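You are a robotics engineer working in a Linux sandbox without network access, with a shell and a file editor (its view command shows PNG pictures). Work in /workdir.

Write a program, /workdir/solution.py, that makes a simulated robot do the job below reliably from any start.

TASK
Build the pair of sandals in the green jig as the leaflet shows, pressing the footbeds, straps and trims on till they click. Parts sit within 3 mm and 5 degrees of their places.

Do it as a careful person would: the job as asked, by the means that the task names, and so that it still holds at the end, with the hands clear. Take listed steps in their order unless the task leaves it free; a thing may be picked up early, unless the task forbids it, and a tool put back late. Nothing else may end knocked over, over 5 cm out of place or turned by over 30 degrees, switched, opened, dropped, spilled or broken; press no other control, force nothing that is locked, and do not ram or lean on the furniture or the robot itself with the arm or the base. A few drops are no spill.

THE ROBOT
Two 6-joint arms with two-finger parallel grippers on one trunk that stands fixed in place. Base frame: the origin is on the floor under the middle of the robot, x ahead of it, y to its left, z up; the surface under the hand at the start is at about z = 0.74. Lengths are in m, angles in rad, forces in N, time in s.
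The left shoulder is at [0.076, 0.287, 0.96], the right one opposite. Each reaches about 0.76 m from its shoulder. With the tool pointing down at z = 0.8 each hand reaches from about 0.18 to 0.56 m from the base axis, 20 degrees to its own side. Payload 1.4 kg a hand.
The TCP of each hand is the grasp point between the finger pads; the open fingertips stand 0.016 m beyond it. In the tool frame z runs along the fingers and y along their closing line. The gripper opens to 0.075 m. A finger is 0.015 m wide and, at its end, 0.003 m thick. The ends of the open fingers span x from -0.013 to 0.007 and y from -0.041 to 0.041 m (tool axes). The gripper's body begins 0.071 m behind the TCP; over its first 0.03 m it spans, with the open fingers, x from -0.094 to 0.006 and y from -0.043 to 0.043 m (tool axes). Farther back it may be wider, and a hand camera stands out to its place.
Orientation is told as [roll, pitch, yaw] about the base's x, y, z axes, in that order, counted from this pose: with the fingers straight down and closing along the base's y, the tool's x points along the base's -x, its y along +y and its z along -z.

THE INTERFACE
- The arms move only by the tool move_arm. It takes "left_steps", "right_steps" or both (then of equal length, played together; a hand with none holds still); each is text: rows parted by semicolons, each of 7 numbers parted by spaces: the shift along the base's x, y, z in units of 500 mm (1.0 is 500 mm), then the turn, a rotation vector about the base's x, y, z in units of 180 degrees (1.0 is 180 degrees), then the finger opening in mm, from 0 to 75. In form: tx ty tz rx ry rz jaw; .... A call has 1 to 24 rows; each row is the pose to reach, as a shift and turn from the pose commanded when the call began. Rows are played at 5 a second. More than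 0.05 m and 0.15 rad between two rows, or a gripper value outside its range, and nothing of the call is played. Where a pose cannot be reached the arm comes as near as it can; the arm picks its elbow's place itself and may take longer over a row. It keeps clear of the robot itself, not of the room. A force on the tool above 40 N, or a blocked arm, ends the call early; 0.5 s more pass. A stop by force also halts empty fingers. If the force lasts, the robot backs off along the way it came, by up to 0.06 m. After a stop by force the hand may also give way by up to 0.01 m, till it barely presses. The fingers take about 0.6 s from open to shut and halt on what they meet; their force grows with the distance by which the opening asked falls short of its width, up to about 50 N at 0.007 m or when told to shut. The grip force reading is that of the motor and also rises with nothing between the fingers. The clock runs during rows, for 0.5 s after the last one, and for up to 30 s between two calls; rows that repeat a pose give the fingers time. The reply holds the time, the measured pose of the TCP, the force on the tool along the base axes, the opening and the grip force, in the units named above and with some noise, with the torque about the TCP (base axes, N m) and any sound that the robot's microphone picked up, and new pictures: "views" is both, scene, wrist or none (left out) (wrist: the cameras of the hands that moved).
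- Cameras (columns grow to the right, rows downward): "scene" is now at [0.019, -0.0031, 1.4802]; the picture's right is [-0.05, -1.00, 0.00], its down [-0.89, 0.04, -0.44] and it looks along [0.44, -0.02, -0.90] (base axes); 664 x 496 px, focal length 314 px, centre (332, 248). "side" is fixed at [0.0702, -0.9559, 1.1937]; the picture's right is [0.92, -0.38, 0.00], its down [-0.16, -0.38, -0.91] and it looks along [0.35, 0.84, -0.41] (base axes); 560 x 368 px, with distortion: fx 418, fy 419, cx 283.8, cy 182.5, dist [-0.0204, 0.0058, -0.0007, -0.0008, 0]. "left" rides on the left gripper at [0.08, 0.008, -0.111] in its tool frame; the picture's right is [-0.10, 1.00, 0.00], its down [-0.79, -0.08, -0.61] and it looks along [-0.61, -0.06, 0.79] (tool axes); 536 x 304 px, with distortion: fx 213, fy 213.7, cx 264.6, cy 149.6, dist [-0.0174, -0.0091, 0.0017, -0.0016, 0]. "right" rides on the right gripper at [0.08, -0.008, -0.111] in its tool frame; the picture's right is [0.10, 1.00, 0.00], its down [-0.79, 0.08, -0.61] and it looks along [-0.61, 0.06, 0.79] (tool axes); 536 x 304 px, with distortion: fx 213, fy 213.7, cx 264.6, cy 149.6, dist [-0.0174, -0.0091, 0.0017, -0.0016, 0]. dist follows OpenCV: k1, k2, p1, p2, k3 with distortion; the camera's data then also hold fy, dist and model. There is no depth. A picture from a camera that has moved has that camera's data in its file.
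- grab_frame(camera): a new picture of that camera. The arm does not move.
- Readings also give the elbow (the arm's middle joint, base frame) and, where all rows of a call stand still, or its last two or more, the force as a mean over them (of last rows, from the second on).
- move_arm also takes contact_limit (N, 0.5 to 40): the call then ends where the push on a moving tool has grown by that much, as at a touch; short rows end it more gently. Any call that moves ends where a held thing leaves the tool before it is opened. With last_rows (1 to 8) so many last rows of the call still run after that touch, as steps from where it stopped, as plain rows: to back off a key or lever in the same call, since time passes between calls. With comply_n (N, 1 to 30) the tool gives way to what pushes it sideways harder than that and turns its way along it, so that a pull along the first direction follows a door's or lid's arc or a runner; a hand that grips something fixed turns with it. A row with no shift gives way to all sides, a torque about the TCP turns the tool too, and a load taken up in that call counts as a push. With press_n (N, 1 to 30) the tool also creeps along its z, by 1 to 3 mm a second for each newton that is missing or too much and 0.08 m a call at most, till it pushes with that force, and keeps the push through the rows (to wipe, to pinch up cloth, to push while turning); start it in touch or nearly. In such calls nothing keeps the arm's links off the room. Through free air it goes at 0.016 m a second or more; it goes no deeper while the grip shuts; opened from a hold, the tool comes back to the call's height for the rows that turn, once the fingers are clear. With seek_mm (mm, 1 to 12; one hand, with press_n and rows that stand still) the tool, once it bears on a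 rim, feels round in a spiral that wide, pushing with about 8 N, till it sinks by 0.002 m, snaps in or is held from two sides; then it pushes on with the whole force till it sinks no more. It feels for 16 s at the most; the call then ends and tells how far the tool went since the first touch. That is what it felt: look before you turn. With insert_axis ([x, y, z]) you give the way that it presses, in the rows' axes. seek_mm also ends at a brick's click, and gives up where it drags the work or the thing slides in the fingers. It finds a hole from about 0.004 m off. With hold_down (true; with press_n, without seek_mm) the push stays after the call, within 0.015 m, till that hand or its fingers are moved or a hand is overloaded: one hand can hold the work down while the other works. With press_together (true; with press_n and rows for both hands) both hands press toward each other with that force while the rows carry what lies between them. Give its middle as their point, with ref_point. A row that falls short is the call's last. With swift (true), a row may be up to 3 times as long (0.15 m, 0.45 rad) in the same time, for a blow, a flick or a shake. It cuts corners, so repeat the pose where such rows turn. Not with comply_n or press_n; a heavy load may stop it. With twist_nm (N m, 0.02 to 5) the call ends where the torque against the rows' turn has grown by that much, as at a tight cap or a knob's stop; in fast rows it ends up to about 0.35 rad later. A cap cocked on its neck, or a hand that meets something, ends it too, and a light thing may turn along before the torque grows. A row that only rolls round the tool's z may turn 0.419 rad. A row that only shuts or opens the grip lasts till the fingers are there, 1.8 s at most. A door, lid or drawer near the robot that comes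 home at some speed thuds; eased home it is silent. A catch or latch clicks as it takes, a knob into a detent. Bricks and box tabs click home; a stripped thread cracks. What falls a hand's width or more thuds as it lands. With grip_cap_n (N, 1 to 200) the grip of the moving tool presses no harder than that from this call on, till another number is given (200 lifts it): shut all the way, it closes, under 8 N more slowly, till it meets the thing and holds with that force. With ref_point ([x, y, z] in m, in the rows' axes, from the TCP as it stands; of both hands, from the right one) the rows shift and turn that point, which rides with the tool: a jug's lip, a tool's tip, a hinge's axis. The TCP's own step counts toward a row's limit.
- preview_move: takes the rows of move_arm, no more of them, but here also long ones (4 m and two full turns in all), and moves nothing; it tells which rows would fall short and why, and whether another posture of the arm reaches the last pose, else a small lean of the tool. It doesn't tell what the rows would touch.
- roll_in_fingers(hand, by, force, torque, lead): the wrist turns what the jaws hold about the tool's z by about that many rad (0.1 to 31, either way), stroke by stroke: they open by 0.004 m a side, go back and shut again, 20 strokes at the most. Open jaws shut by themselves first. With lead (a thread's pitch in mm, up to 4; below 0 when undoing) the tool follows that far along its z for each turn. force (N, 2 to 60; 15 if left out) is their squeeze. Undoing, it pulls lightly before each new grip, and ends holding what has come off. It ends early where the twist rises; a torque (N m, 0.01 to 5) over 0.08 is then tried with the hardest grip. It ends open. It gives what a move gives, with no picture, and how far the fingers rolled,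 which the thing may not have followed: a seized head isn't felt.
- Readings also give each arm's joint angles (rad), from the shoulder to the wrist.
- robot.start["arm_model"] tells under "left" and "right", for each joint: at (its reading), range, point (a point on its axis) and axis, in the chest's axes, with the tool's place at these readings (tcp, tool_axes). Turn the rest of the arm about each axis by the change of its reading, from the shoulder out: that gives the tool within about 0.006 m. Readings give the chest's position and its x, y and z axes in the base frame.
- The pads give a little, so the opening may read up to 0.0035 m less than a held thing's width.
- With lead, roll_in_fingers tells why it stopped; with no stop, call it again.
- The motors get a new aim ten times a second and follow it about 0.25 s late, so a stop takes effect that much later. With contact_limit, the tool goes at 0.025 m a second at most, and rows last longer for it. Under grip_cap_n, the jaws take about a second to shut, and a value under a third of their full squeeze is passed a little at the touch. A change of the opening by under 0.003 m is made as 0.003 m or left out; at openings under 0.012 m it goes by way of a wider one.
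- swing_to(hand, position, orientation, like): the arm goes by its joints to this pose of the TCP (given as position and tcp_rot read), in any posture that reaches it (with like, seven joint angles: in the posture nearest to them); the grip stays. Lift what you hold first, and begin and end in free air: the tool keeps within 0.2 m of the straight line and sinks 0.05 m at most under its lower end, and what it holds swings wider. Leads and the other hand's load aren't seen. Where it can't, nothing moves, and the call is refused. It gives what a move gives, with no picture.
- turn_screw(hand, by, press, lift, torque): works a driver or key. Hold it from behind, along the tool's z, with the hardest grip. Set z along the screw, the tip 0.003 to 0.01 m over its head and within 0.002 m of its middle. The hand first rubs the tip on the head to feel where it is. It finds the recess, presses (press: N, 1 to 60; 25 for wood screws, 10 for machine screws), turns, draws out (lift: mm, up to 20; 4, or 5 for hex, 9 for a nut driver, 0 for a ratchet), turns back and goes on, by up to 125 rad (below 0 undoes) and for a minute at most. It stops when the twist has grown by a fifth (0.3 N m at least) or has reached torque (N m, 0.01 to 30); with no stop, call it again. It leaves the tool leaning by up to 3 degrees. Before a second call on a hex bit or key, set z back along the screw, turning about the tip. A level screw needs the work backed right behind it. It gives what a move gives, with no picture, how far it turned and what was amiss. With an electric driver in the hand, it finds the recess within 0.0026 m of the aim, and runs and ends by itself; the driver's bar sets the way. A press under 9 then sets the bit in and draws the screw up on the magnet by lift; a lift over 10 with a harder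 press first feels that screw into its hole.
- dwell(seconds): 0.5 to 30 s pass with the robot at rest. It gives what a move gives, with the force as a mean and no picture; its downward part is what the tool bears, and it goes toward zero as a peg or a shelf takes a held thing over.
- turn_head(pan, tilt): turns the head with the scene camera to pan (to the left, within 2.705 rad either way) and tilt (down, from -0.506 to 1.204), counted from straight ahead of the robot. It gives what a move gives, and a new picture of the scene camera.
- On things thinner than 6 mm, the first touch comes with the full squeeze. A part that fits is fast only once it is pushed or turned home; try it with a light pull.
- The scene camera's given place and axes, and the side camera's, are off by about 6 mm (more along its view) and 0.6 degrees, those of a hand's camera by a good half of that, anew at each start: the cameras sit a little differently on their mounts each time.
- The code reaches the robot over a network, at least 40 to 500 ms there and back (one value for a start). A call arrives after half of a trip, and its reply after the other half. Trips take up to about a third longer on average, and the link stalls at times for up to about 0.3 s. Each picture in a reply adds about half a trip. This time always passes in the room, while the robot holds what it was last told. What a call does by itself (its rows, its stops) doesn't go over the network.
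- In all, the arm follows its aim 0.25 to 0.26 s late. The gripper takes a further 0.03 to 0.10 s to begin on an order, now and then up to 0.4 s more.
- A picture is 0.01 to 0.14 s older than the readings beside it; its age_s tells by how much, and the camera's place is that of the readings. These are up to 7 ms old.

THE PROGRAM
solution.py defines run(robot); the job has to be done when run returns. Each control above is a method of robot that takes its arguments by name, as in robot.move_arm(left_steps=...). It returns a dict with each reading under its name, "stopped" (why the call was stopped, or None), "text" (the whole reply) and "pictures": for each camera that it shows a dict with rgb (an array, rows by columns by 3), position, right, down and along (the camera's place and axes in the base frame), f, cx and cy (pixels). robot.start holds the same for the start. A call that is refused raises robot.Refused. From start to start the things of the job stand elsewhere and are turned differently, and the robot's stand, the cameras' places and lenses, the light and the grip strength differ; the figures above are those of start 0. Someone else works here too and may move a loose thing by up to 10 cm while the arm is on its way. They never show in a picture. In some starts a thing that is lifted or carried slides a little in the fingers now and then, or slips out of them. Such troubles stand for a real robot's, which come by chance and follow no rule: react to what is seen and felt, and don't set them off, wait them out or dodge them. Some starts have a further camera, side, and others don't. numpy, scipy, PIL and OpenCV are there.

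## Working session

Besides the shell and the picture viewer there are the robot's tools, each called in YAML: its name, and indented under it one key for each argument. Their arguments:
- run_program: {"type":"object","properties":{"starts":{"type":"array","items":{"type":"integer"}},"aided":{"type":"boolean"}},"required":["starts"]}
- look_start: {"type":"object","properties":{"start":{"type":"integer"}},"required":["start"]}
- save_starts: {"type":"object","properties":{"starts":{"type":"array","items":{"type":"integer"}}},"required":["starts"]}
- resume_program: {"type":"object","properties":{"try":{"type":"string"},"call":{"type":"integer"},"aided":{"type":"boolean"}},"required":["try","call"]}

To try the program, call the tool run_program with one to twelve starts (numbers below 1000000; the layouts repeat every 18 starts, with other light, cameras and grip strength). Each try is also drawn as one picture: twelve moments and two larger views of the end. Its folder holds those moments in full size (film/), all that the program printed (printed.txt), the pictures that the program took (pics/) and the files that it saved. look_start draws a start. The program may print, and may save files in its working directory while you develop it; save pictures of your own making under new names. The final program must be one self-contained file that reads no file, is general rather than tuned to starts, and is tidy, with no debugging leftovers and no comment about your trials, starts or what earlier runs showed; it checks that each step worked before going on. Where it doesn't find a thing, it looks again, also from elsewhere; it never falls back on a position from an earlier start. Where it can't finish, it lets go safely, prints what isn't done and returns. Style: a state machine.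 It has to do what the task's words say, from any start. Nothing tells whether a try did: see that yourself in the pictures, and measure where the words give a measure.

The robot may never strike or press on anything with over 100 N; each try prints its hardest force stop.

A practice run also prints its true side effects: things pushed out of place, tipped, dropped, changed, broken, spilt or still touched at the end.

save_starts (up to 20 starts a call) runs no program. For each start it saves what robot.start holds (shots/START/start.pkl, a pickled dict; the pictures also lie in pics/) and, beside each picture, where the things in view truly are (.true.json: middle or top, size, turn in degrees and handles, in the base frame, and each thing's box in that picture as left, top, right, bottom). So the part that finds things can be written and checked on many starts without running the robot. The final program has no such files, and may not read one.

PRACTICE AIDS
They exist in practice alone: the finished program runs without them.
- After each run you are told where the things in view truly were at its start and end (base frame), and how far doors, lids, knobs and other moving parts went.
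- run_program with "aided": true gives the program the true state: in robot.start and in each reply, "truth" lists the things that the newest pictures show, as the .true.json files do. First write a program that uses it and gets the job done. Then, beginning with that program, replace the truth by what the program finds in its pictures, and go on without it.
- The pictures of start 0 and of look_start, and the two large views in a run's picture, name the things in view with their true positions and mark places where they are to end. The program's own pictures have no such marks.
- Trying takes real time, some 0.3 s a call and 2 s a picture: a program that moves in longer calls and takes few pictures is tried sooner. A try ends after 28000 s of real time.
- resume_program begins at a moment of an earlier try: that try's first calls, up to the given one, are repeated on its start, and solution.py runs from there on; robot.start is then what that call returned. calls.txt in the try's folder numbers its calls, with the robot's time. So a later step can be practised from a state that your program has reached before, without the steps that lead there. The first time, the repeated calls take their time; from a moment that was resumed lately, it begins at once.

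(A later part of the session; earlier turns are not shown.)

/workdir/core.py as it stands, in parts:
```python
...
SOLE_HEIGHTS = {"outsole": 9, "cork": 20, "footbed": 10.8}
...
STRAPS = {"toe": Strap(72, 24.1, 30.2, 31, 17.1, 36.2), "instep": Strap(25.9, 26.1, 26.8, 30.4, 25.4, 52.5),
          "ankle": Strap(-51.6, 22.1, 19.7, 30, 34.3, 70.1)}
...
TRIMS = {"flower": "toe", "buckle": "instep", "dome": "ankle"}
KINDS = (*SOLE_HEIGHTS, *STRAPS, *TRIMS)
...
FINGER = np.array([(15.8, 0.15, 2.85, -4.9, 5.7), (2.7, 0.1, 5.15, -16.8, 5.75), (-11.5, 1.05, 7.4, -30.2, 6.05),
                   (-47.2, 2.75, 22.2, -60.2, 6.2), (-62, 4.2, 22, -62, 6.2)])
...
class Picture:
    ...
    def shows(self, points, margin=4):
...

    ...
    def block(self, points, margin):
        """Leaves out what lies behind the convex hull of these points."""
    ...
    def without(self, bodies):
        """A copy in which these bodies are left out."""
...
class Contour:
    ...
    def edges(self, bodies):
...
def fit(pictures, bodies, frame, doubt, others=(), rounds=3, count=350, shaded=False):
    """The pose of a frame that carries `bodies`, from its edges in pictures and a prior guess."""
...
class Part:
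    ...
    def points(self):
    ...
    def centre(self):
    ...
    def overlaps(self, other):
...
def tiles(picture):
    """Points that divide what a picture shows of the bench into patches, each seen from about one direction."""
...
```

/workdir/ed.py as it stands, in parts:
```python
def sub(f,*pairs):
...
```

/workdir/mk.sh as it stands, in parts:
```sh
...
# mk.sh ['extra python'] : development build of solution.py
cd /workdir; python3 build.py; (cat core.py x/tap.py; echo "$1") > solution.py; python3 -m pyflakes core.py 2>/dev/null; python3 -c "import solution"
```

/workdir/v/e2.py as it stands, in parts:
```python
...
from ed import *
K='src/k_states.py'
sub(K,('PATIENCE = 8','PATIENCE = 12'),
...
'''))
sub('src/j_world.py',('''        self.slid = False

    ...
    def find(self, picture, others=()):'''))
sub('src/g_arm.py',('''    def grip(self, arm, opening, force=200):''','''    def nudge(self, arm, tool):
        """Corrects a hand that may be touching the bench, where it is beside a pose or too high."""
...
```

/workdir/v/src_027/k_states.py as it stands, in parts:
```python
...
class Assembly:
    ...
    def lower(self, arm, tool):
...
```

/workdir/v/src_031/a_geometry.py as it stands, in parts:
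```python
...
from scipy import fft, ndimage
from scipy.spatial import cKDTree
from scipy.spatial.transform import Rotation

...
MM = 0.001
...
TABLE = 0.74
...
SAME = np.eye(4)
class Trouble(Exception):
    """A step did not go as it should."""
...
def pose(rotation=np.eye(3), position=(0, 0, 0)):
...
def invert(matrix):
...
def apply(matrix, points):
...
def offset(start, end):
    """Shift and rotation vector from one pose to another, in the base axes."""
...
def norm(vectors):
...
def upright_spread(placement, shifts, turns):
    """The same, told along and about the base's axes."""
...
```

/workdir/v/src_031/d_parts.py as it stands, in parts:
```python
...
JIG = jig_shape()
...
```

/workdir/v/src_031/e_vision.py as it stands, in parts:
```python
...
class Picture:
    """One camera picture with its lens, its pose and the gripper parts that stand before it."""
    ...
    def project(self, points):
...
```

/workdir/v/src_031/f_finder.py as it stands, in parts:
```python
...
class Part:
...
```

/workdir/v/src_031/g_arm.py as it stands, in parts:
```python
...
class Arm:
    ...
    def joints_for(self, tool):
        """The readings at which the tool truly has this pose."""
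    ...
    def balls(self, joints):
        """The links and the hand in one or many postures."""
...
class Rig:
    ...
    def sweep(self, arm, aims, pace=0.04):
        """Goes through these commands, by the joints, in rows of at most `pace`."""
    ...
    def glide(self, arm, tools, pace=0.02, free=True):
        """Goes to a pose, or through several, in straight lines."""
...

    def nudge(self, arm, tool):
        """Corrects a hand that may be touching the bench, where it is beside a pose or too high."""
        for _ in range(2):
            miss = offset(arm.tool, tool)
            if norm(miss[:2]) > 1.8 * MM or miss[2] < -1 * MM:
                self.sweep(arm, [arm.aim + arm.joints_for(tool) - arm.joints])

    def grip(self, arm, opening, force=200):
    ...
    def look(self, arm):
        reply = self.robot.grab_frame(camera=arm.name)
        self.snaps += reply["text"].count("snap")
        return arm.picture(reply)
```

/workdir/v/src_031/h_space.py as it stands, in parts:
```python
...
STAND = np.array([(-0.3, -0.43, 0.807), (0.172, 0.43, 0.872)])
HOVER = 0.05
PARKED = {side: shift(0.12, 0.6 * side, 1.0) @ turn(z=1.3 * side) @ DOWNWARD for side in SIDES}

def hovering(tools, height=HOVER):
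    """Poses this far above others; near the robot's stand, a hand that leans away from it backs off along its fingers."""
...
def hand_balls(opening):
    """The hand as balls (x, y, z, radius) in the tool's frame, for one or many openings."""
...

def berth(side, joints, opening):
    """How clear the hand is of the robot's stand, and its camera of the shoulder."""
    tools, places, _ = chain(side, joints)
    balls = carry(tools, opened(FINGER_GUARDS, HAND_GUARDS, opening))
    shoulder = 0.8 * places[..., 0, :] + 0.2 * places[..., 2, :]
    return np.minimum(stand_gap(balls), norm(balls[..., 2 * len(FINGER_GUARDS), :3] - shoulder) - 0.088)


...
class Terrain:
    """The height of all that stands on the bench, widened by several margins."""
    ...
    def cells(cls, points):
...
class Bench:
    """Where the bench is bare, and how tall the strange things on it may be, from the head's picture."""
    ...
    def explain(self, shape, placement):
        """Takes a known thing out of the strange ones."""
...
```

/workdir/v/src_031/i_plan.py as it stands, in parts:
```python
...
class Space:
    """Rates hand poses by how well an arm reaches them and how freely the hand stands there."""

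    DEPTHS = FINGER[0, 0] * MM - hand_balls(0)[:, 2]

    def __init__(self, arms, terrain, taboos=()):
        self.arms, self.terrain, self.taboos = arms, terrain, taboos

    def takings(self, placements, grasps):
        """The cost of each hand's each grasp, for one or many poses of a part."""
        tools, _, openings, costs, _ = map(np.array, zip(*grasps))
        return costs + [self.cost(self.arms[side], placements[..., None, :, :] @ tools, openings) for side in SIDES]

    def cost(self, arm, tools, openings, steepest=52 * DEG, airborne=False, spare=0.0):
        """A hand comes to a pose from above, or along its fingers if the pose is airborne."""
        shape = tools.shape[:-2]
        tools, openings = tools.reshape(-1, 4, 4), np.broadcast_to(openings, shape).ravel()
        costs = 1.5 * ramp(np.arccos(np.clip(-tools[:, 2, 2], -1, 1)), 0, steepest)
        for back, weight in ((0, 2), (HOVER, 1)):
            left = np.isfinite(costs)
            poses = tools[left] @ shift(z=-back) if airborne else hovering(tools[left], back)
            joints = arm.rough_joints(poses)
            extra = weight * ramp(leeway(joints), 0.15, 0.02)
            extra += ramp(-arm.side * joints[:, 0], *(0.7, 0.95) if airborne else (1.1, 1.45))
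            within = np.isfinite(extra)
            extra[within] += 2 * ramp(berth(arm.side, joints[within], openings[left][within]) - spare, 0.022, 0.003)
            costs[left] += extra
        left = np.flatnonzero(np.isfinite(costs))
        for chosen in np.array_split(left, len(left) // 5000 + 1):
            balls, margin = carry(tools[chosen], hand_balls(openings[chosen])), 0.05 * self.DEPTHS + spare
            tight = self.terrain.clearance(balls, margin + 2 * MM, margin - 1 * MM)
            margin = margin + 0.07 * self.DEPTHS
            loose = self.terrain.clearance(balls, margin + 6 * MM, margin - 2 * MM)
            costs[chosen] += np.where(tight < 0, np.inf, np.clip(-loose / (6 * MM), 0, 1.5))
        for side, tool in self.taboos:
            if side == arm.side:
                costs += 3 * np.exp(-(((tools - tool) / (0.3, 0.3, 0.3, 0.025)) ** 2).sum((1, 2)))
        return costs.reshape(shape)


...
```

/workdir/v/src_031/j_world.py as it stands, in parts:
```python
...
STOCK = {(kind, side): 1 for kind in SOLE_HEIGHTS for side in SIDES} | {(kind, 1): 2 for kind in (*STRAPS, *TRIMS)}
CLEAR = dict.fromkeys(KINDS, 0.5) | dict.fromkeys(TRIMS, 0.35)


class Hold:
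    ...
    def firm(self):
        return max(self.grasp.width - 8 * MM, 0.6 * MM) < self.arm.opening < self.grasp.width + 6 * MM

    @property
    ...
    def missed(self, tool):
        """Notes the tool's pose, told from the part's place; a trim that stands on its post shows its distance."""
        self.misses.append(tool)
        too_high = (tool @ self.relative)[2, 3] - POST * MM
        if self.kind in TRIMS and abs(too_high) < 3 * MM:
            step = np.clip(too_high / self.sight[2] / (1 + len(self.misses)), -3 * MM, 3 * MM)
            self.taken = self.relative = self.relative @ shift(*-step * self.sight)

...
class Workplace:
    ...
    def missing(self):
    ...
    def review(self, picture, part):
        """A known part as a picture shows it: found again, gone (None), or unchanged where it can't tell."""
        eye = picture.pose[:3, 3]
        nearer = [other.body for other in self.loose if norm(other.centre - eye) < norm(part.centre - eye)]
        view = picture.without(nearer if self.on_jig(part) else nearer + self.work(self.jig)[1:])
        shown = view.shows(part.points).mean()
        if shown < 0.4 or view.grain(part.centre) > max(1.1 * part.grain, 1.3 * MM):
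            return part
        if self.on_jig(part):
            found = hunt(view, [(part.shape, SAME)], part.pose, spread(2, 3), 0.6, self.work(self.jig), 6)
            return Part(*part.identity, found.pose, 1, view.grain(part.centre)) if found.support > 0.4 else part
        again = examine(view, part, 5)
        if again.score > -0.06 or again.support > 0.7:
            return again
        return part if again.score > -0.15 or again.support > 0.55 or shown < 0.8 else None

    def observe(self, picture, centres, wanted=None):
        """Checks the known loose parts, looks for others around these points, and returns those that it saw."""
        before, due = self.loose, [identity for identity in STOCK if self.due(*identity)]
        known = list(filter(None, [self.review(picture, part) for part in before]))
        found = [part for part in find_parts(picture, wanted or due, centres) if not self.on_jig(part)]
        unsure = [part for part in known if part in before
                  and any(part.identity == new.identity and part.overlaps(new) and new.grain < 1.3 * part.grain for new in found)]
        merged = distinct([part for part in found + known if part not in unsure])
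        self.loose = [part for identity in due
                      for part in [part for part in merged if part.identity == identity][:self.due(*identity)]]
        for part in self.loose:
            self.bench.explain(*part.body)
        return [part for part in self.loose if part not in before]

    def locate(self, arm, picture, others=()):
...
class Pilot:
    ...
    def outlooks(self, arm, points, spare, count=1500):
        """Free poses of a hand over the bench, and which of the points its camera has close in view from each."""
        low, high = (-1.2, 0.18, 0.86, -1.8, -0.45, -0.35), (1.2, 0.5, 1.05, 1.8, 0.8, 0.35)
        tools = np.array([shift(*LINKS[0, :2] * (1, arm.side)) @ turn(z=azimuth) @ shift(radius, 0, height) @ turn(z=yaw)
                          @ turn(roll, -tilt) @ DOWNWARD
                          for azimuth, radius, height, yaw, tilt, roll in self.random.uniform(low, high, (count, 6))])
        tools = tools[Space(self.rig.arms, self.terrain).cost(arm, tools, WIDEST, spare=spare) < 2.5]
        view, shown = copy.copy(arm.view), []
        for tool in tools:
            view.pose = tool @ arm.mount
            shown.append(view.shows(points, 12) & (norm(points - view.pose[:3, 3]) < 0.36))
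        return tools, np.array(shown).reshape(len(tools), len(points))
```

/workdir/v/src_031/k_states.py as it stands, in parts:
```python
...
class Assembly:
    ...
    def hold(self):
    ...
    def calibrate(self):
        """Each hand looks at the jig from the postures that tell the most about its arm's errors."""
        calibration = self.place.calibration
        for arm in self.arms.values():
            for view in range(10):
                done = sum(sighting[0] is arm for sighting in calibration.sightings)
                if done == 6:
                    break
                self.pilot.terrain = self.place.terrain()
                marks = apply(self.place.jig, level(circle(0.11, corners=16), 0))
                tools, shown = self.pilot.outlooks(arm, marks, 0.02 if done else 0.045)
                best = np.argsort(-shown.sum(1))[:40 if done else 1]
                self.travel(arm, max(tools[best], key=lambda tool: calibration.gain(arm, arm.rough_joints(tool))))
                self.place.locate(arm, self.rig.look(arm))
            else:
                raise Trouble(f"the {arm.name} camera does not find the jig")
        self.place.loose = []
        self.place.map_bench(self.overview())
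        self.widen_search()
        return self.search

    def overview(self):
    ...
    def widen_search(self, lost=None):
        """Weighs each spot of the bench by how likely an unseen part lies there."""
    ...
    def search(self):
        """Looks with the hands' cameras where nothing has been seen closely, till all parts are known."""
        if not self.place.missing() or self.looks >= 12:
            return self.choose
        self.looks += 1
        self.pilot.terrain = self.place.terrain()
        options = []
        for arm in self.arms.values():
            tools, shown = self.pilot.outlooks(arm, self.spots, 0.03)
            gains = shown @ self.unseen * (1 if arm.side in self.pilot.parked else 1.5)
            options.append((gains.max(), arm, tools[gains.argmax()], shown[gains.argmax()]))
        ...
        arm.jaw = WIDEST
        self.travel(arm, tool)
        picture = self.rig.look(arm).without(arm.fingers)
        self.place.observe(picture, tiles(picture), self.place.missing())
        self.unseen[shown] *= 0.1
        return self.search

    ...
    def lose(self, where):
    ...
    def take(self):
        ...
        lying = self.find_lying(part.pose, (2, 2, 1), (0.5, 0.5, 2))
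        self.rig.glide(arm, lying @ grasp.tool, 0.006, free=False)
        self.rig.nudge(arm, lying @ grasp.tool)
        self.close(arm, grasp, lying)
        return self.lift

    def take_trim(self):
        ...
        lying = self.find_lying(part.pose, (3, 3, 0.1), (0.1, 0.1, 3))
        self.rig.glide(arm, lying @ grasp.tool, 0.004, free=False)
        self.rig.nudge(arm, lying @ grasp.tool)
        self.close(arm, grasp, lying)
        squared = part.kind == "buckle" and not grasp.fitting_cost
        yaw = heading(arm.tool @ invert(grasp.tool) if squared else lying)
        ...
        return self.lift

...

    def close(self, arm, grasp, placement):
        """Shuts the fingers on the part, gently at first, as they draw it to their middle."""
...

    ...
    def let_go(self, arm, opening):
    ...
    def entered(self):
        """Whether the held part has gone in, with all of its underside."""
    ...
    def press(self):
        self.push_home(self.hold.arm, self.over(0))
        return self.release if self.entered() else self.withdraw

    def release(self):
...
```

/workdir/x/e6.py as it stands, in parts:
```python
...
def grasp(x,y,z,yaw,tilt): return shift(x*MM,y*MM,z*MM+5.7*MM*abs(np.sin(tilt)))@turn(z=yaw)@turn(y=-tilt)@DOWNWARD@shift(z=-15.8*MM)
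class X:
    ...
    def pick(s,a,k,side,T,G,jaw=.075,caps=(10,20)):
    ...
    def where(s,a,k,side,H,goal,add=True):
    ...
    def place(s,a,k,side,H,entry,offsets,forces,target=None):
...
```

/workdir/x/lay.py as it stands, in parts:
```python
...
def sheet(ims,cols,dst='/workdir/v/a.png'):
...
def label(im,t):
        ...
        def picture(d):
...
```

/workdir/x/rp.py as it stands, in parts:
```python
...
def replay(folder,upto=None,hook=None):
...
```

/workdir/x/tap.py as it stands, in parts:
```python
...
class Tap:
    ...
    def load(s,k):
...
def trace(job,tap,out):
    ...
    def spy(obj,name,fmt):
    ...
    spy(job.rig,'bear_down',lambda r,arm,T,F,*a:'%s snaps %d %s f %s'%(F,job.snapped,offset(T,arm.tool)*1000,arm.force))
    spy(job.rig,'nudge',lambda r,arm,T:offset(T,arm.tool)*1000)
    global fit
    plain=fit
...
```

View /workdir/v/a.png

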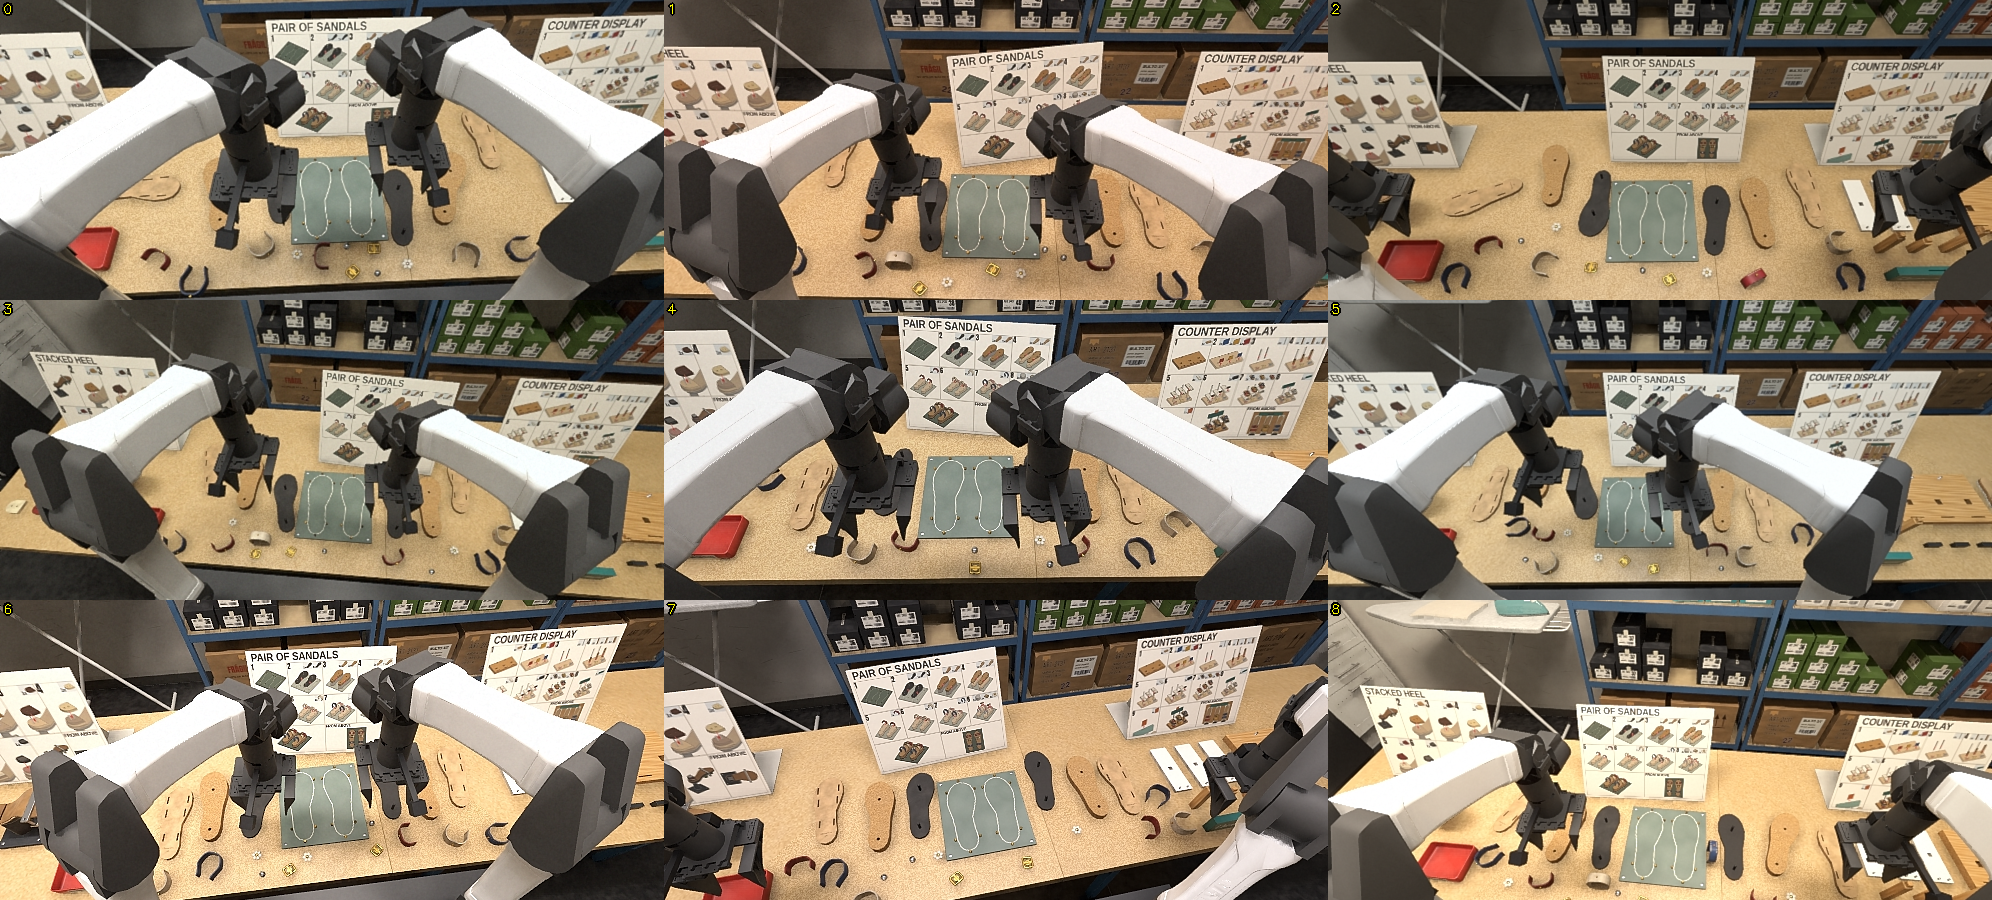

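View /workdir/v/b.png

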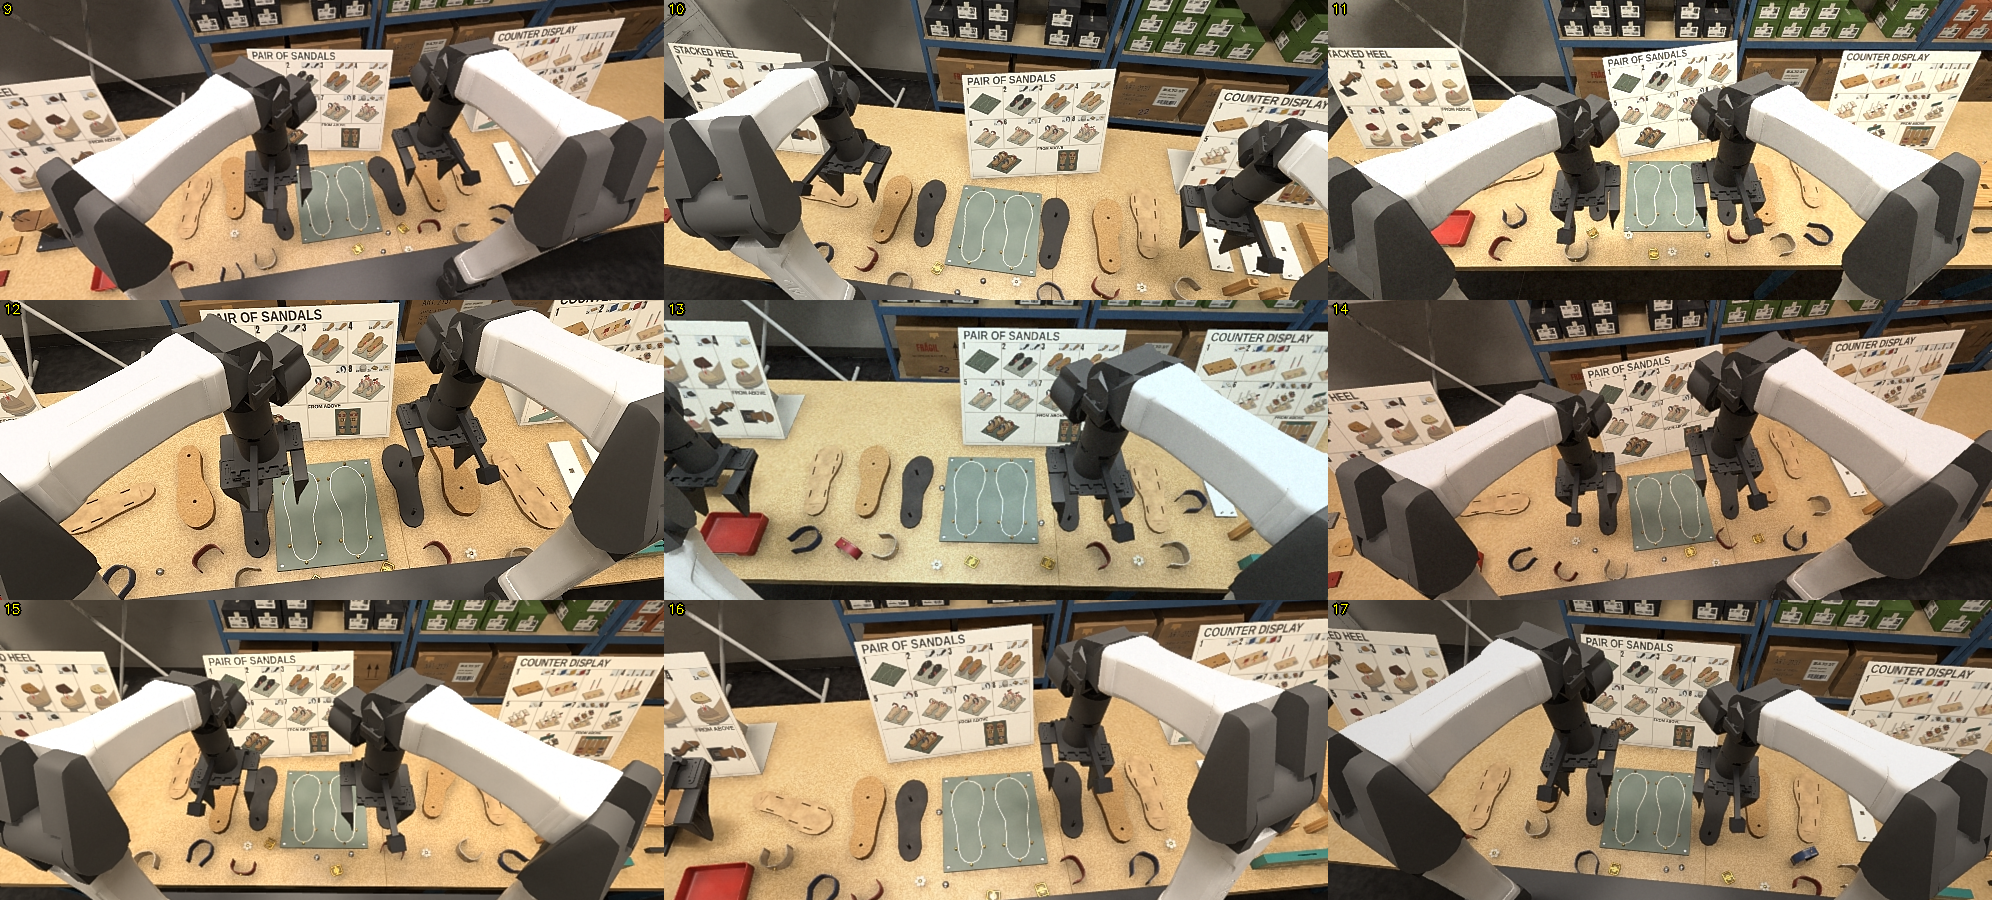

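```bash
cd /workdir/x; export OMP_NUM_THREADS=1; cat > a3.py <<'E'
# a3.py : collects the head picture with parked arms (Bench, jig, loose) of the runs into v/bench.pkl
from rp import *
import numpy as np,glob
out={}
class Done(BaseException): pass
def hook(job,tap,S):
    def stop(*a): raise Done
    job.search=stop;hook.job=job
run=sys.argv[1]
try: replay(run,None,hook)
except Done: pass
job=hook.job;B=job.place.bench
pickle.dump(dict(P=B.picture.__dict__,jig=job.place.jig,loose=[(p.kind,p.side,p.pose) for p in job.place.loose]),open('/workdir/v/bench_%s.pkl'%run,'wb'))
E
ls ../runs | grep -E "^0(29|30|31)" | tr '\n' ' '; (ls ../runs | grep -E "^031"; echo 030_start3; echo 030_start7; echo 030_start11) | xargs -P2 -n1 timeout 200 python3 a3.py; ls ../v/bench_*
```

```text
029_start11 030_start11 030_start12 030_start3 030_start7 031_start0 031_start1 031_start10 031_start12 031_start2 031_start4 031_start5 031_start6 ../v/bench_030_start11.pkl
../v/bench_030_start3.pkl
../v/bench_030_start7.pkl
../v/bench_031_start0.pkl
../v/bench_031_start1.pkl
../v/bench_031_start10.pkl
../v/bench_031_start12.pkl
../v/bench_031_start2.pkl
../v/bench_031_start4.pkl
../v/bench_031_start5.pkl
../v/bench_031_start6.pkl
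```

```bash
cd /workdir/x; export OMP_NUM_THREADS=1; cat >> lay.py <<'E'
def bench(f):
    d=pickle.load(open(f,'rb'));P=Picture.__new__(Picture);P.__dict__.update(d['P']);B=Bench(P);B.explain(JIG,d['jig']);loose=[Part(*p) for p in d['loose']]
    for p in loose: B.explain(*p.body)
    return P,B,d['jig'],loose
E
cat > a4.py <<'E'
from lay import *
ims=[]
for r in sys.argv[1:]:
    P,B,jig,loose=bench('/workdir/v/bench_%s.pkl'%r)
    im=P.rgb.astype(np.uint8).copy()
    e=cv2.morphologyEx(B.strange,cv2.MORPH_GRADIENT,np.ones((2,2),np.uint8));im[e>0]=(255,0,255)
    for y in (-.7,-.6,.6,.7):
        cv2.polylines(im,[np.rint(P.project(np.array([(.2,y,TABLE),(.7,y,TABLE)]))).astype(np.int32)],False,(0,255,255))
    g=np.clip((B.ground-.74)/.26*255,0,255).astype(np.uint8);g=np.dstack([g,g,np.maximum(g,B.inner*60)])
    for p in loose:
        h=cv2.convexHull(np.stack(Terrain.cells(p.points),-1)[:,::-1].astype(np.int32));cv2.polylines(g,[h],True,(0,255,0))
    ims+=[label(im[60:420].copy(),r),np.ascontiguousarray(g[::-1,::-1])]
sheet(ims,2)
E
python3 a4.py 031_start0 031_start2 031_start6 031_start12
```

```text
(no output)
```

View /workdir/v/a.png

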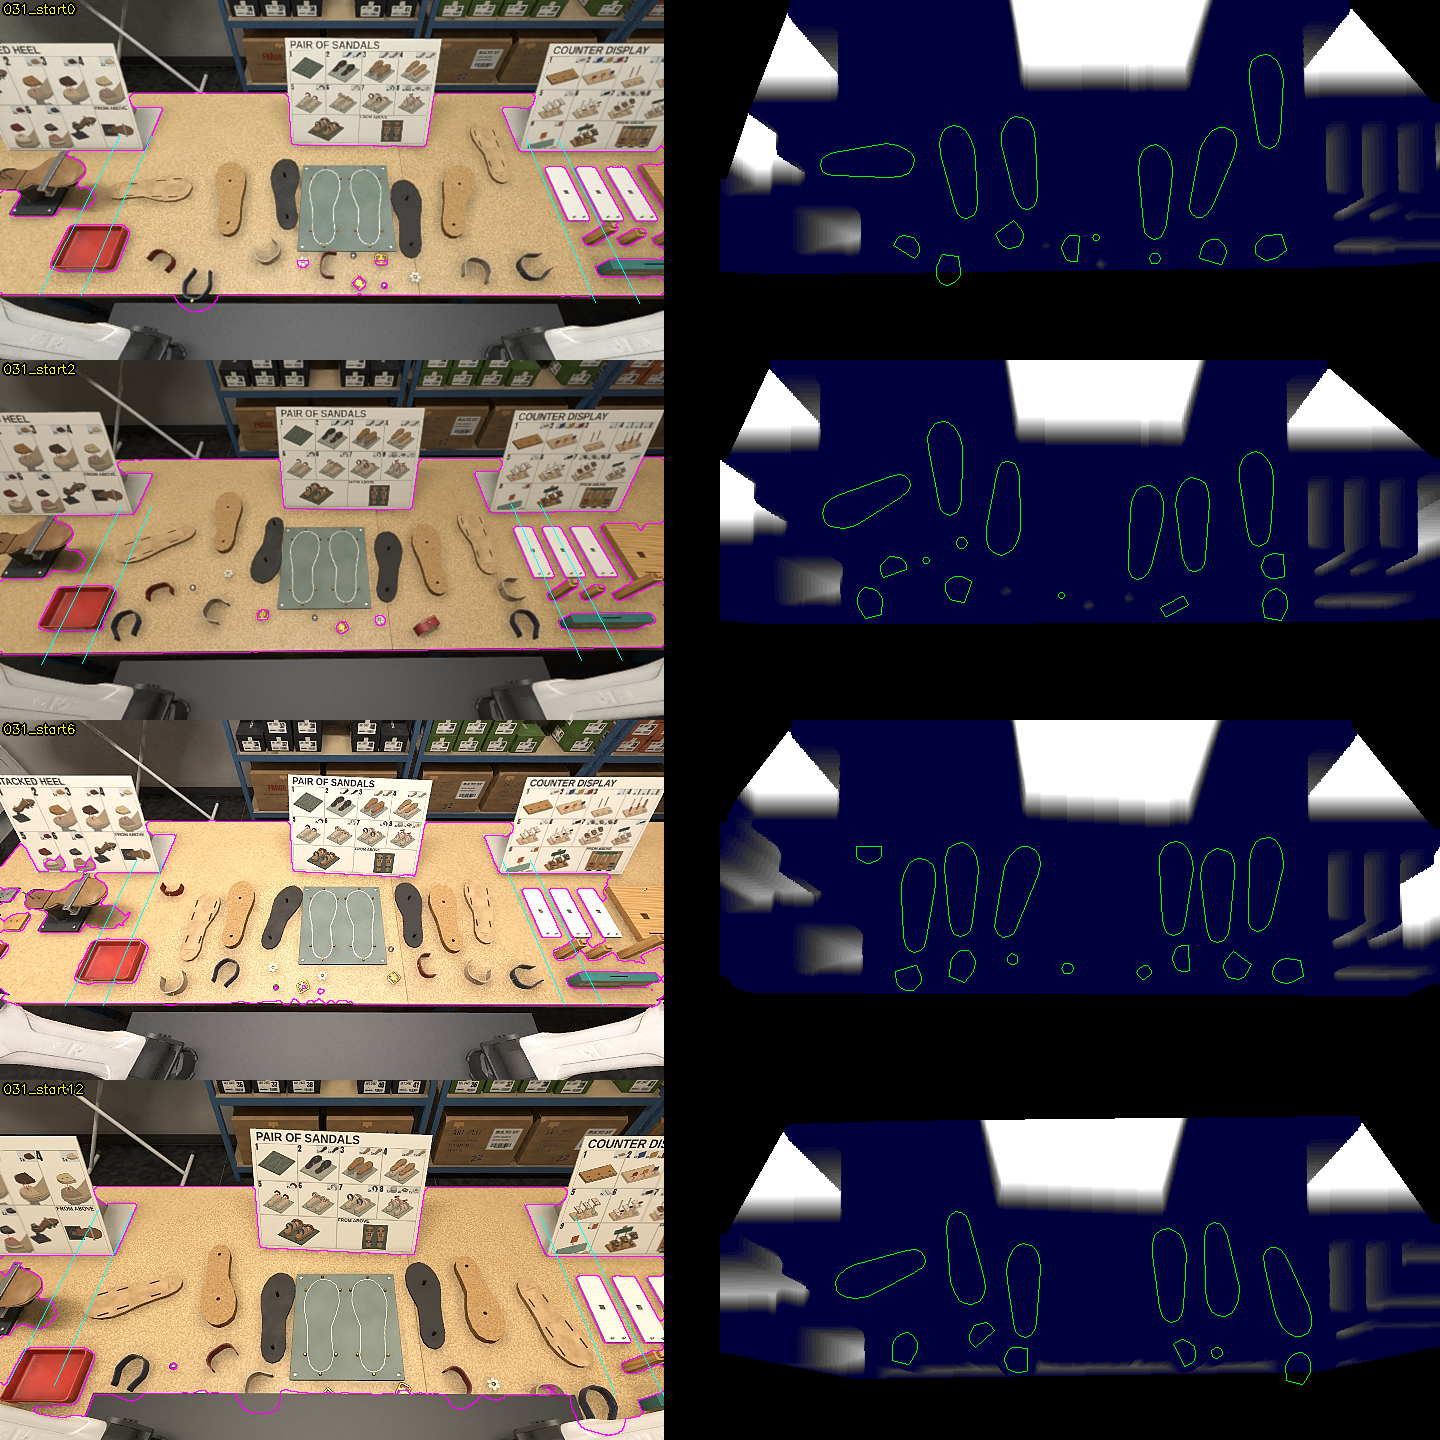

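```bash
cd /workdir; grep -h nudge runs/031_*/trace.txt | sed 's/.*\[//;s/\]//' | awk '{print $3}' | sort -n | awk '{a[NR]=$1} END{print NR,a[1],a[2],a[3],a[4],a[5],a[6],a[7],a[8],a[int(NR/10)],a[int(NR/2)],a[NR]}'; grep -h "inspect" runs/031_*/trace.txt | grep -o "w=[0-9.]*" | sed 's/w=//' | sort -n | tr '\n' ' '; cat src/b_kinematics.py | head -75; cat build.py
```

```text
176 -2.5 -2.4 -2.3 -2.2 -1.9 -1.9 -1.8 -1.8 -1.5 -0.4 9.8
2.0 2.2 2.4 2.4 2.4 2.5 2.5 2.5 2.5 2.5 2.6 2.6 2.6 2.6 2.6 2.8 2.8 2.8 2.8 3.0 3.0 3.0 3.0 3.0 3.1 3.1 3.2 3.3 3.3 3.3 3.3 3.3 3.3 3.3 3.5 4.0 4.1 4.2 4.3 4.8 5.0 5.2 6.5 6.8 6.9 7.0 7.0 7.0 7.0 7.0 7.1 7.1 7.1 7.2 7.3 7.3 7.3 7.3 7.4 7.6 7.7 14.2 14.6 14.6 14.6 14.6 14.6 14.7 14.8 14.8 14.8 14.8 14.8 14.9 14.9 14.9 14.9 15.0 25.2 25.4 25.5 25.5 25.5 25.5 25.5 25.6 25.6 25.7 25.7 25.8 25.8 25.9 25.9 26.0 26.0 26.0 27.4 27.4 27.4 27.4 27.4 27.4 27.4 27.5 27.5 27.6 32.7 32.7 32.8 32.8 32.9 32.9 33.0 33.0 42.5 55.4 55.4 55.4 55.6 55.6 55.6 55.6 55.7 55.7 55.7 55.7 55.7 55.7 55.7 55.8 55.8 55.8 55.8 55.8 55.8 55.8 55.8 55.8 55.8 55.8 55.8 55.8 55.8 55.8 55.9 55.9 55.9 55.9 55.9 55.9 55.9 56.0 56.1 56.4 56.4 57.0 57.2 58.3 58.9 59.5 60.4 60.9 60.9 60.9 61.1 61.1 61.1 61.1 61.2 61.2 61.3 61.4 61.4 61.4 61.4 61.4 61.5 61.5 61.5 61.6 61.6 61.6 61.6 61.6 61.7 61.7 61.7 61.7 61.8 61.8 61.8 61.8 61.8 61.9 61.9 62.0 62.0 62.0 62.2 62.2 63.0 63.0 63.0 63.0 63.1 63.1 63.1 63.2 63.2 63.2 63.2 63.2 63.2 63.2 63.3 63.3 63.3 63.3 63.3 63.6 

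# ---------------------------------------------------------------- the arm's geometry

LINKS = np.array([(0.06, 0.3, 0.96), (0.02, 0, 0), (0, 0, 0.264), (0.245, 0, 0.06), (0.074, 0, 0), (0, 0, 0)])
JOINT_AXES = np.eye(3)[[2, 1, 1, 1, 2, 0]]
FLANGE = pose([[0, 0, 1], [0, 1, 0], [-1, 0, 0]], (0.1663, 0, -0.044))
LOWEST = np.array([-2.58, -1.536, -1.536, -1.536, -1.35, -2.059])
HIGHEST = np.array([2.58, 2.059, 1.483, 1.536, 1.35, 2.059])
STRAIGHT_ELBOW = np.arctan2(0.06, 0.245) - np.pi / 2
RANGE = np.maximum(LOWEST + 0.005, (-9, -9, STRAIGHT_ELBOW + 0.3, -9, -9, -9)), HIGHEST - 0.005
MASSES = np.array([1.47, 0.98, 0.47, 0.4, 0.7])
STIFFNESS = np.array([80, 80, 80, 10, 10, 10])
DOWNWARD = turn(y=np.pi)


def chain(side, joints):
    """The tool's pose, the joints' places and their axes; `joints` may hold many postures."""
    joints = np.asarray(joints)
    frame = np.broadcast_to(np.eye(4), (*joints.shape[:-1], 4, 4))
    places, axes = [], []
    for link, axis, angle in zip(LINKS * (1, side, 1), JOINT_AXES, np.moveaxis(joints, -1, 0)):
        cross = np.pad(np.cross(np.eye(3), axis), (0, 1))
        sine, cosine = np.sin(angle)[..., None, None], np.cos(angle)[..., None, None]
        frame = frame @ (shift(*link) + sine * cross + (1 - cosine) * (cross @ cross))
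        places.append(frame[..., :3, 3])
        axes.append(frame[..., :3, :3] @ axis)
    return frame @ FLANGE, np.stack(places, -2), np.stack(axes, -2)


def solve(side, tool):
    """The joint angles for one or many poses of the tool; out of reach, the elbow is straight."""
    frame = tool @ invert(FLANGE)
    x, y, z = np.moveaxis(frame[..., :3, 3] - LINKS[0] * (1, side, 1), -1, 0)
    azimuth = np.arctan2(y, x)
    cosine, sine = np.cos(azimuth)[..., None], np.sin(azimuth)[..., None]
    outward = cosine * frame[..., 0, :3] + sine * frame[..., 1, :3]
    sideways = cosine * frame[..., 1, :3] - sine * frame[..., 0, :3]
    pitch = np.arctan2(-frame[..., 2, 0], outward[..., 0])
    reach = np.hypot(x, y) - LINKS[1, 0] - LINKS[4, 0] * np.cos(pitch)
    rise = z + LINKS[4, 0] * np.sin(pitch)
    upper, lower = norm(LINKS[2:4])
    bend = np.arccos(np.clip((reach ** 2 + rise ** 2 - upper ** 2 - lower ** 2) / (2 * upper * lower), -1, 1))
    shoulder = np.arctan2(reach, rise) - np.arctan2(lower * np.sin(bend), upper + lower * np.cos(bend))
    elbow = bend + STRAIGHT_ELBOW
    return np.stack([azimuth, shoulder, elbow, pitch - shoulder - elbow, np.arcsin(np.clip(sideways[..., 0], -1, 1)),
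                     np.arctan2(-sideways[..., 2], sideways[..., 1])], -1)


def leeway(joints):
    """How far a posture is from the joints' limits and from a straight elbow, in rad."""
    limits = np.minimum(joints - LOWEST, HIGHEST - joints).min(-1)
    return np.minimum(limits, (joints[..., 2] - STRAIGHT_ELBOW - 0.4) / 2)


def screws(side, joints):
    """Shift of the base origin and turn that each joint gives the hand, as columns."""
    _, places, axes = chain(side, joints)
    return np.c_[np.cross(places, axes), axes].T


def torques(side, joints, point, force):
    """What a force at a point does about each joint."""
    return np.r_[force, np.cross(point, force)] @ screws(side, joints)


def weight_torques(side, joints):
    tool, places, axes = chain(side, joints)
    centres = np.vstack([(places[1:5] + places[2:]) / 2, apply(tool, (-0.035, 0, -0.1))])
    moments = np.cross(centres[None] - places[:, None], (0, 0, -9.81)) * MASSES[:, None]
    return np.triu(np.einsum("jkc,jc->jk", moments, axes), -1).sum(1)
import glob,sys
src=''.join(open(f).read() for f in sorted(glob.glob('/workdir/src/[a-z]_*.py')))
open('/workdir/core.py','w').write(src)
```

```bash
cd /workdir; cat > e1.py <<'E'
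from ed import *
sub('src/a_geometry.py',("from scipy.spatial import cKDTree\n",""))
# the stand hides part of the bench
sub('src/h_space.py',
("HOVER = 0.05\n","STAND_SKIN = np.mgrid[0.052:0.173:0.02, -0.43:0.431:0.005, 0.807:0.873:0.065].reshape(3, -1).T\nHOVER = 0.05\n"),
("def berth(side, joints, opening):",'''def behind_stand(eye, points):
    """Which of these points on the bench the robot's stand hides from an eye above it."""
    shares = (STAND[:, 2:] - points[:, 2]) / (eye[2] - points[:, 2])
    return (abs(points + shares[..., None] * (eye - points))[..., :2] < STAND[1, :2]).all(-1).any(0)


def berth(side, joints, opening):'''))
sub('src/g_arm.py',
('''    def nudge(self, arm, tool):
        """Corrects a hand that may be touching the bench, where it is beside a pose or too high."""
        for _ in range(2):
            miss = offset(arm.tool, tool)
            if norm(miss[:2]) > 1.8 * MM or miss[2] < -1 * MM:
                self.sweep(arm, [arm.aim + arm.joints_for(tool) - arm.joints])
''','''    def lower(self, arm, tool, pace):
        """Goes down to a pose in which the hand may touch the bench, and corrects where it is beside it or too high."""
        self.glide(arm, tool, pace, free=False)
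        for _ in range(2):
            miss = offset(arm.tool, tool)
            if miss[2] > -7 * MM and (norm(miss[:2]) > 1.8 * MM or miss[2] < -1 * MM):
                self.sweep(arm, [arm.aim + arm.joints_for(tool) - arm.joints])
        if offset(arm.tool, tool)[2] < -4.5 * MM:
            self.glide(arm, hovering(tool), 0.01)
            raise Trouble(f"something is in the way of the {arm.name} hand")
'''),
('''        return arm.picture(reply)
''','''        return arm.picture(reply)

    def scan(self, arm):
        """A hand's picture of the bench, with the fingers and the robot's stand left out."""
        picture = self.look(arm).without(arm.fingers)
        local = apply(invert(picture.pose), STAND_SKIN)
        picture.block(STAND_SKIN[(abs(local[:, :2]) < 1.7 * local[:, 2:]).all(1)], 0)
        return picture
'''))
sub('src/i_plan.py',
('''            costs[chosen] += np.where(tight < 0, np.inf, np.clip(-loose / (6 * MM), 0, 1.5))
''','''            outermost = np.where(balls[..., 2] - balls[..., 3] < TABLE + 0.15, abs(balls[..., 1]) + balls[..., 3], 0).max(-1)
            costs[chosen] += np.where(tight < 0, np.inf, np.clip(-loose / (6 * MM), 0, 1.5))
            costs[chosen] += np.maximum((outermost - self.OWN_PLACE) / 0.03, 0) ** 2
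'''),
('''    """Rates hand poses by how well an arm reaches them and how freely the hand stands there."""

    DEPTHS = FINGER[0, 0] * MM - hand_balls(0)[:, 2]
''','''    """Rates hand poses by how well an arm reaches them and how freely the hand stands there.

    Other work at the bench's ends may overhang in ways that one picture can't tell, so the hand had better keep in.
    """

    DEPTHS = FINGER[0, 0] * MM - hand_balls(0)[:, 2]
    OWN_PLACE = 0.58
'''))
sub('src/j_world.py',
("CLEAR = dict.fromkeys(KINDS, 0.5) | dict.fromkeys(TRIMS, 0.35)\n",
'''# The share of a part's edges that a picture must bear out: to trust a pose, and to tell the part from bare bench.
CLEAR = dict.fromkeys(KINDS, 0.5) | dict.fromkeys(TRIMS, 0.35)
PRESENT = dict.fromkeys(SOLE_HEIGHTS, 0.43) | dict.fromkeys(STRAPS, 0.5) | dict.fromkeys(TRIMS, 0.58)
'''),
('''        return max(self.grasp.width - 8 * MM, 0.6 * MM) < self.arm.opening < self.grasp.width + 6 * MM
''','''        width = self.grasp.width
        return max(width - 8 * MM, 0.6 * MM) < self.arm.opening < min(width + 6 * MM, 2.2 * width)
'''),
('''        return part if again.score > -0.15 or again.support > 0.55 or shown < 0.8 else None
''','''        edges = fit([view], [(part.shape, SAME)], part.pose, upright_spread(part.pose, (4, 4, 0.1), (0.1, 0.1, 4)),
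                    count=200, shaded=True)
        if edges.support > PRESENT[part.kind] and again.grain < 1.3 * MM:
            return Part(*part.identity, edges.pose, again.score, again.grain)
        return part if again.score > -0.15 or again.support > 0.55 or shown < 0.6 else None
'''),
('''        """Checks the known loose parts, looks for others around these points, and returns those that it saw."""''',
'''        """Checks the known loose parts, and looks for others around these points."""'''),
('''            self.bench.explain(*part.body)
        return [part for part in self.loose if part not in before]
''','''            self.bench.explain(*part.body)
'''),
('''            shown.append(view.shows(points, 12) & (norm(points - view.pose[:3, 3]) < 0.36))
''','''            eye = view.pose[:3, 3]
            shown.append(view.shows(points, 12) & (norm(points - eye) < 0.36) & ~behind_stand(eye, points - (0.015, 0, 0)))
'''))
sub('src/k_states.py',
('''        picture = self.rig.look(arm).without(arm.fingers)
        self.place.observe(picture, tiles(picture), self.place.missing())''','''        picture = self.rig.scan(arm)
        self.place.observe(picture, tiles(picture), self.place.missing())'''),
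('''        picture = self.rig.look(arm).without(arm.fingers)
        found = [part for part in self.place.observe(picture, expected.centre[None, :2])
                 if part.identity == expected.identity and part.overlaps(expected)]
''','''        picture = self.rig.scan(arm)
        self.place.observe(picture, expected.centre[None, :2])
        found = [part for part in self.place.loose if part.identity == expected.identity and part.overlaps(expected)]
'''),
('''        self.widen_search()
        raise Trouble(f"no {kinds[0]} is found within reach")''','''        self.widen_search()
        self.setbacks += 2
        raise Trouble(f"no {kinds[0]} is found within reach")'''),
('''        self.rig.glide(arm, lying @ grasp.tool, 0.006, free=False)
        self.rig.nudge(arm, lying @ grasp.tool)
        self.close(arm, grasp, lying)
''','''        self.rig.lower(arm, lying @ grasp.tool, 0.006)
        self.seize(lying)
'''),
('''        self.rig.glide(arm, lying @ grasp.tool, 0.004, free=False)
        self.rig.nudge(arm, lying @ grasp.tool)
        self.close(arm, grasp, lying)
''','''        self.rig.lower(arm, lying @ grasp.tool, 0.004)
        self.seize(lying)
'''),
('''    def close(self, arm, grasp, placement):''','''    def seize(self, placement):
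        """Grips the part where it lies; it is left there if the fingers do not stand as they should."""
        self.close(self.arm, self.pick.grasp, placement)
        if not self.hold.firm:
            self.let_go(self.arm, self.pick.grasp.opening)
            self.lose(self.part.centre)
            raise Trouble(f"the {self.arm.name} hand has missed the {self.part.kind}")

    def close(self, arm, grasp, placement):'''),
('''        return self.release if self.entered() else self.withdraw
''','''        return self.release if self.snapped or self.part.kind not in TRIMS and self.entered() else self.withdraw
'''))
sub('src/j_world.py',("/ (1 + len(self.misses)), -3 * MM","/ (0.5 + len(self.misses)), -3 * MM"))
sub('x/tap.py',("spy(job.rig,'nudge',lambda r,arm,T:","spy(job.rig,'lower',lambda r,arm,T,*a:"))
E
python3 e1.py && ./mk.sh && grep -n cKDTree core.py; cat x/qa.sh; sed -n 1,60p x/q1.py
```

```text
cd /workdir; python3 build.py; cd x; export OMP_NUM_THREADS=1 OPENBLAS_NUM_THREADS=1; python3 q1.py 0 1 2 3 4 5 6 7 8 > /tmp/qa.txt 2>&1 & python3 q1.py 9 10 11 12 13 14 15 16 17 > /tmp/qb.txt 2>&1; wait; cat /tmp/qa.txt /tmp/qb.txt
from lay import *
import sys
class FakeBench: pass
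def world(s):
    st=start(s);P=Picture(st['pictures']['scene']);f=fit([P],[(p.shape,p.pose) for p in layout(s)],I4,reframe(P.pose)@spread((6,6,10),.6),count=900);P.pose=invert(f.pose)@P.pose;J=find_jig(P);B=FakeBench()
    if J is None: J=max((fit([P],[(JIG,I4)],shift(x,y,.748),spread((3,3,.01),(.01,.01,1))) for x in(.35,.4,.45,.5,.55) for y in(-.08,-.03,.02,.07)),key=lambda f:f.support*f.length).pose
    G=Terrain.grid();x,y=G[...,0]-J[0,3],G[...,1]-J[1,3]
    B.ground=(TABLE+np.where(abs(y)<.21,np.clip((x-.17)/np.tan(15*DEG),0,.26),0)).astype(np.float32)
    B.inner=((x>-.25)&(abs(y)<.62)&(x<.35)&(G[...,0]>.2)).astype(np.uint8)
    arms={sd:Arm(sd,st) for sd in SIDES}
    return J,B,arms,layout(s)
tilt=lambda T:np.degrees(np.arccos(np.clip(-T[2,2],-1,1)))
def plan_all(s,hook=None):
    J,B,arms,parts=world(s);placed=[(JIG,J)];out=[]
    done=[(JIG,J)]+[(shape_of(k,sd),J@shift(y=sd*.0581)@seat(k)) for k in KINDS[:6] for sd in SIDES]
    def planner(p,sp,side,held=None): return Planner(sp,B,p,J@shift(y=side*.0581)@seat(p.kind),grasps_of(p.kind,p.side)+([held._replace(cost=np.inf)] if held else []))
    def stage():
        for p in [p for p in parts if p.kind in TRIMS]:
            side=1 if p.centre[1]>J[1,3] else -1
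            if np.isfinite(Space(arms,Terrain(B.ground,done)).takings(p.pose,grasps_of(*p.identity)).min()): continue
            rest=[q.body for q in parts if q is not p];sp=Space(arms,Terrain(B.ground,done+rest))
            k=planner(p,sp,side).early_pick(Space(arms,Terrain(B.ground,placed+rest)))
            if k:
                st=planner(p,sp,side,k.grasp).next_step(k.arm.side,True)
                out.append('STAGE inf %s %s->%s %s%d'%(p.kind,(p.pose[:2,3]*1000).round(),(st.pose[:2,3]*1000).round(),k.arm.name[0],tilt(p.pose@k.grasp.tool)));p.pose=st.pose
    for kind in KINDS:
        free=[1,-1]
        if kind in KINDS[:6]: stage()
        for p in sorted([p for p in parts if p.kind==kind],key=lambda p:-abs(p.centre[1])):
            side=p.side if kind in SOLE_HEIGHTS else (1 if p.centre[1]>J[1,3] else -1) if len(free)==2 else free[0]
            free.remove(side);parts.remove(p);goal=J@shift(y=side*.0581)@seat(kind)
            sp=Space(arms,Terrain(B.ground,placed+[(q.shape,q.pose) for q in parts]));t=time.time()
            pl=planner(p,sp,side);txt='';total=None
            for hop in range(4):
                k=pl.best_pick();T=p.pose;c=(sp.takings(T,pl.grasps)+[pl.values[h] for h in SIDES]).min();total=total or c
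                if not k:
                    txt+='FAIL%s'%(T[:2,3]*1000).round()
                    if kind in SOLE_HEIGHTS:
                        k=pl.best_drag();sl=k and shift(k.slide.real,k.slide.imag)
                        if k: txt+='drag%s t%d '%((sl[:2,3]*1000).round(),tilt(T@k.grasp.tool));p.pose=sl@T;continue
                    break
                h,g=k.arm.side,k.grasp;txt+='%s%d'%('LR'[h<0],tilt(T@g.tool))
                while True:
                    st=planner(p,sp,side,g).next_step(h);txt+=' %s%d'%(st.action[0],tilt(st.pose@g.tool))
                    if st.action!='pass': break
                    h,g=-h,st.grasp;txt+='/%d'%tilt(st.pose@g.tool)
                if st.action=='fit': break
                p.pose=st.pose;txt+=' '
            out.append('%s:%s(%.0f)'%(kind[:2],txt,total));placed.append((p.shape,goal))
        for side in free: placed.append((shape_of(kind,side),J@shift(y=side*.0581)@seat(kind)))
    return J,out
if __name__=='__main__':
    import re
    for s in map(int,sys.argv[1:]):
        t=time.time();J,out=plan_all(s)
        print(s,(J[:2,3]*1000).round(),'%.0fs'%(time.time()-t),' | '.join(x for x in out if 'inf' in x or int(re.search(r'\((\d+)\)',x)[1])>(12 if x[:2] in('to','in','an') else 5)),flush=True)
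```

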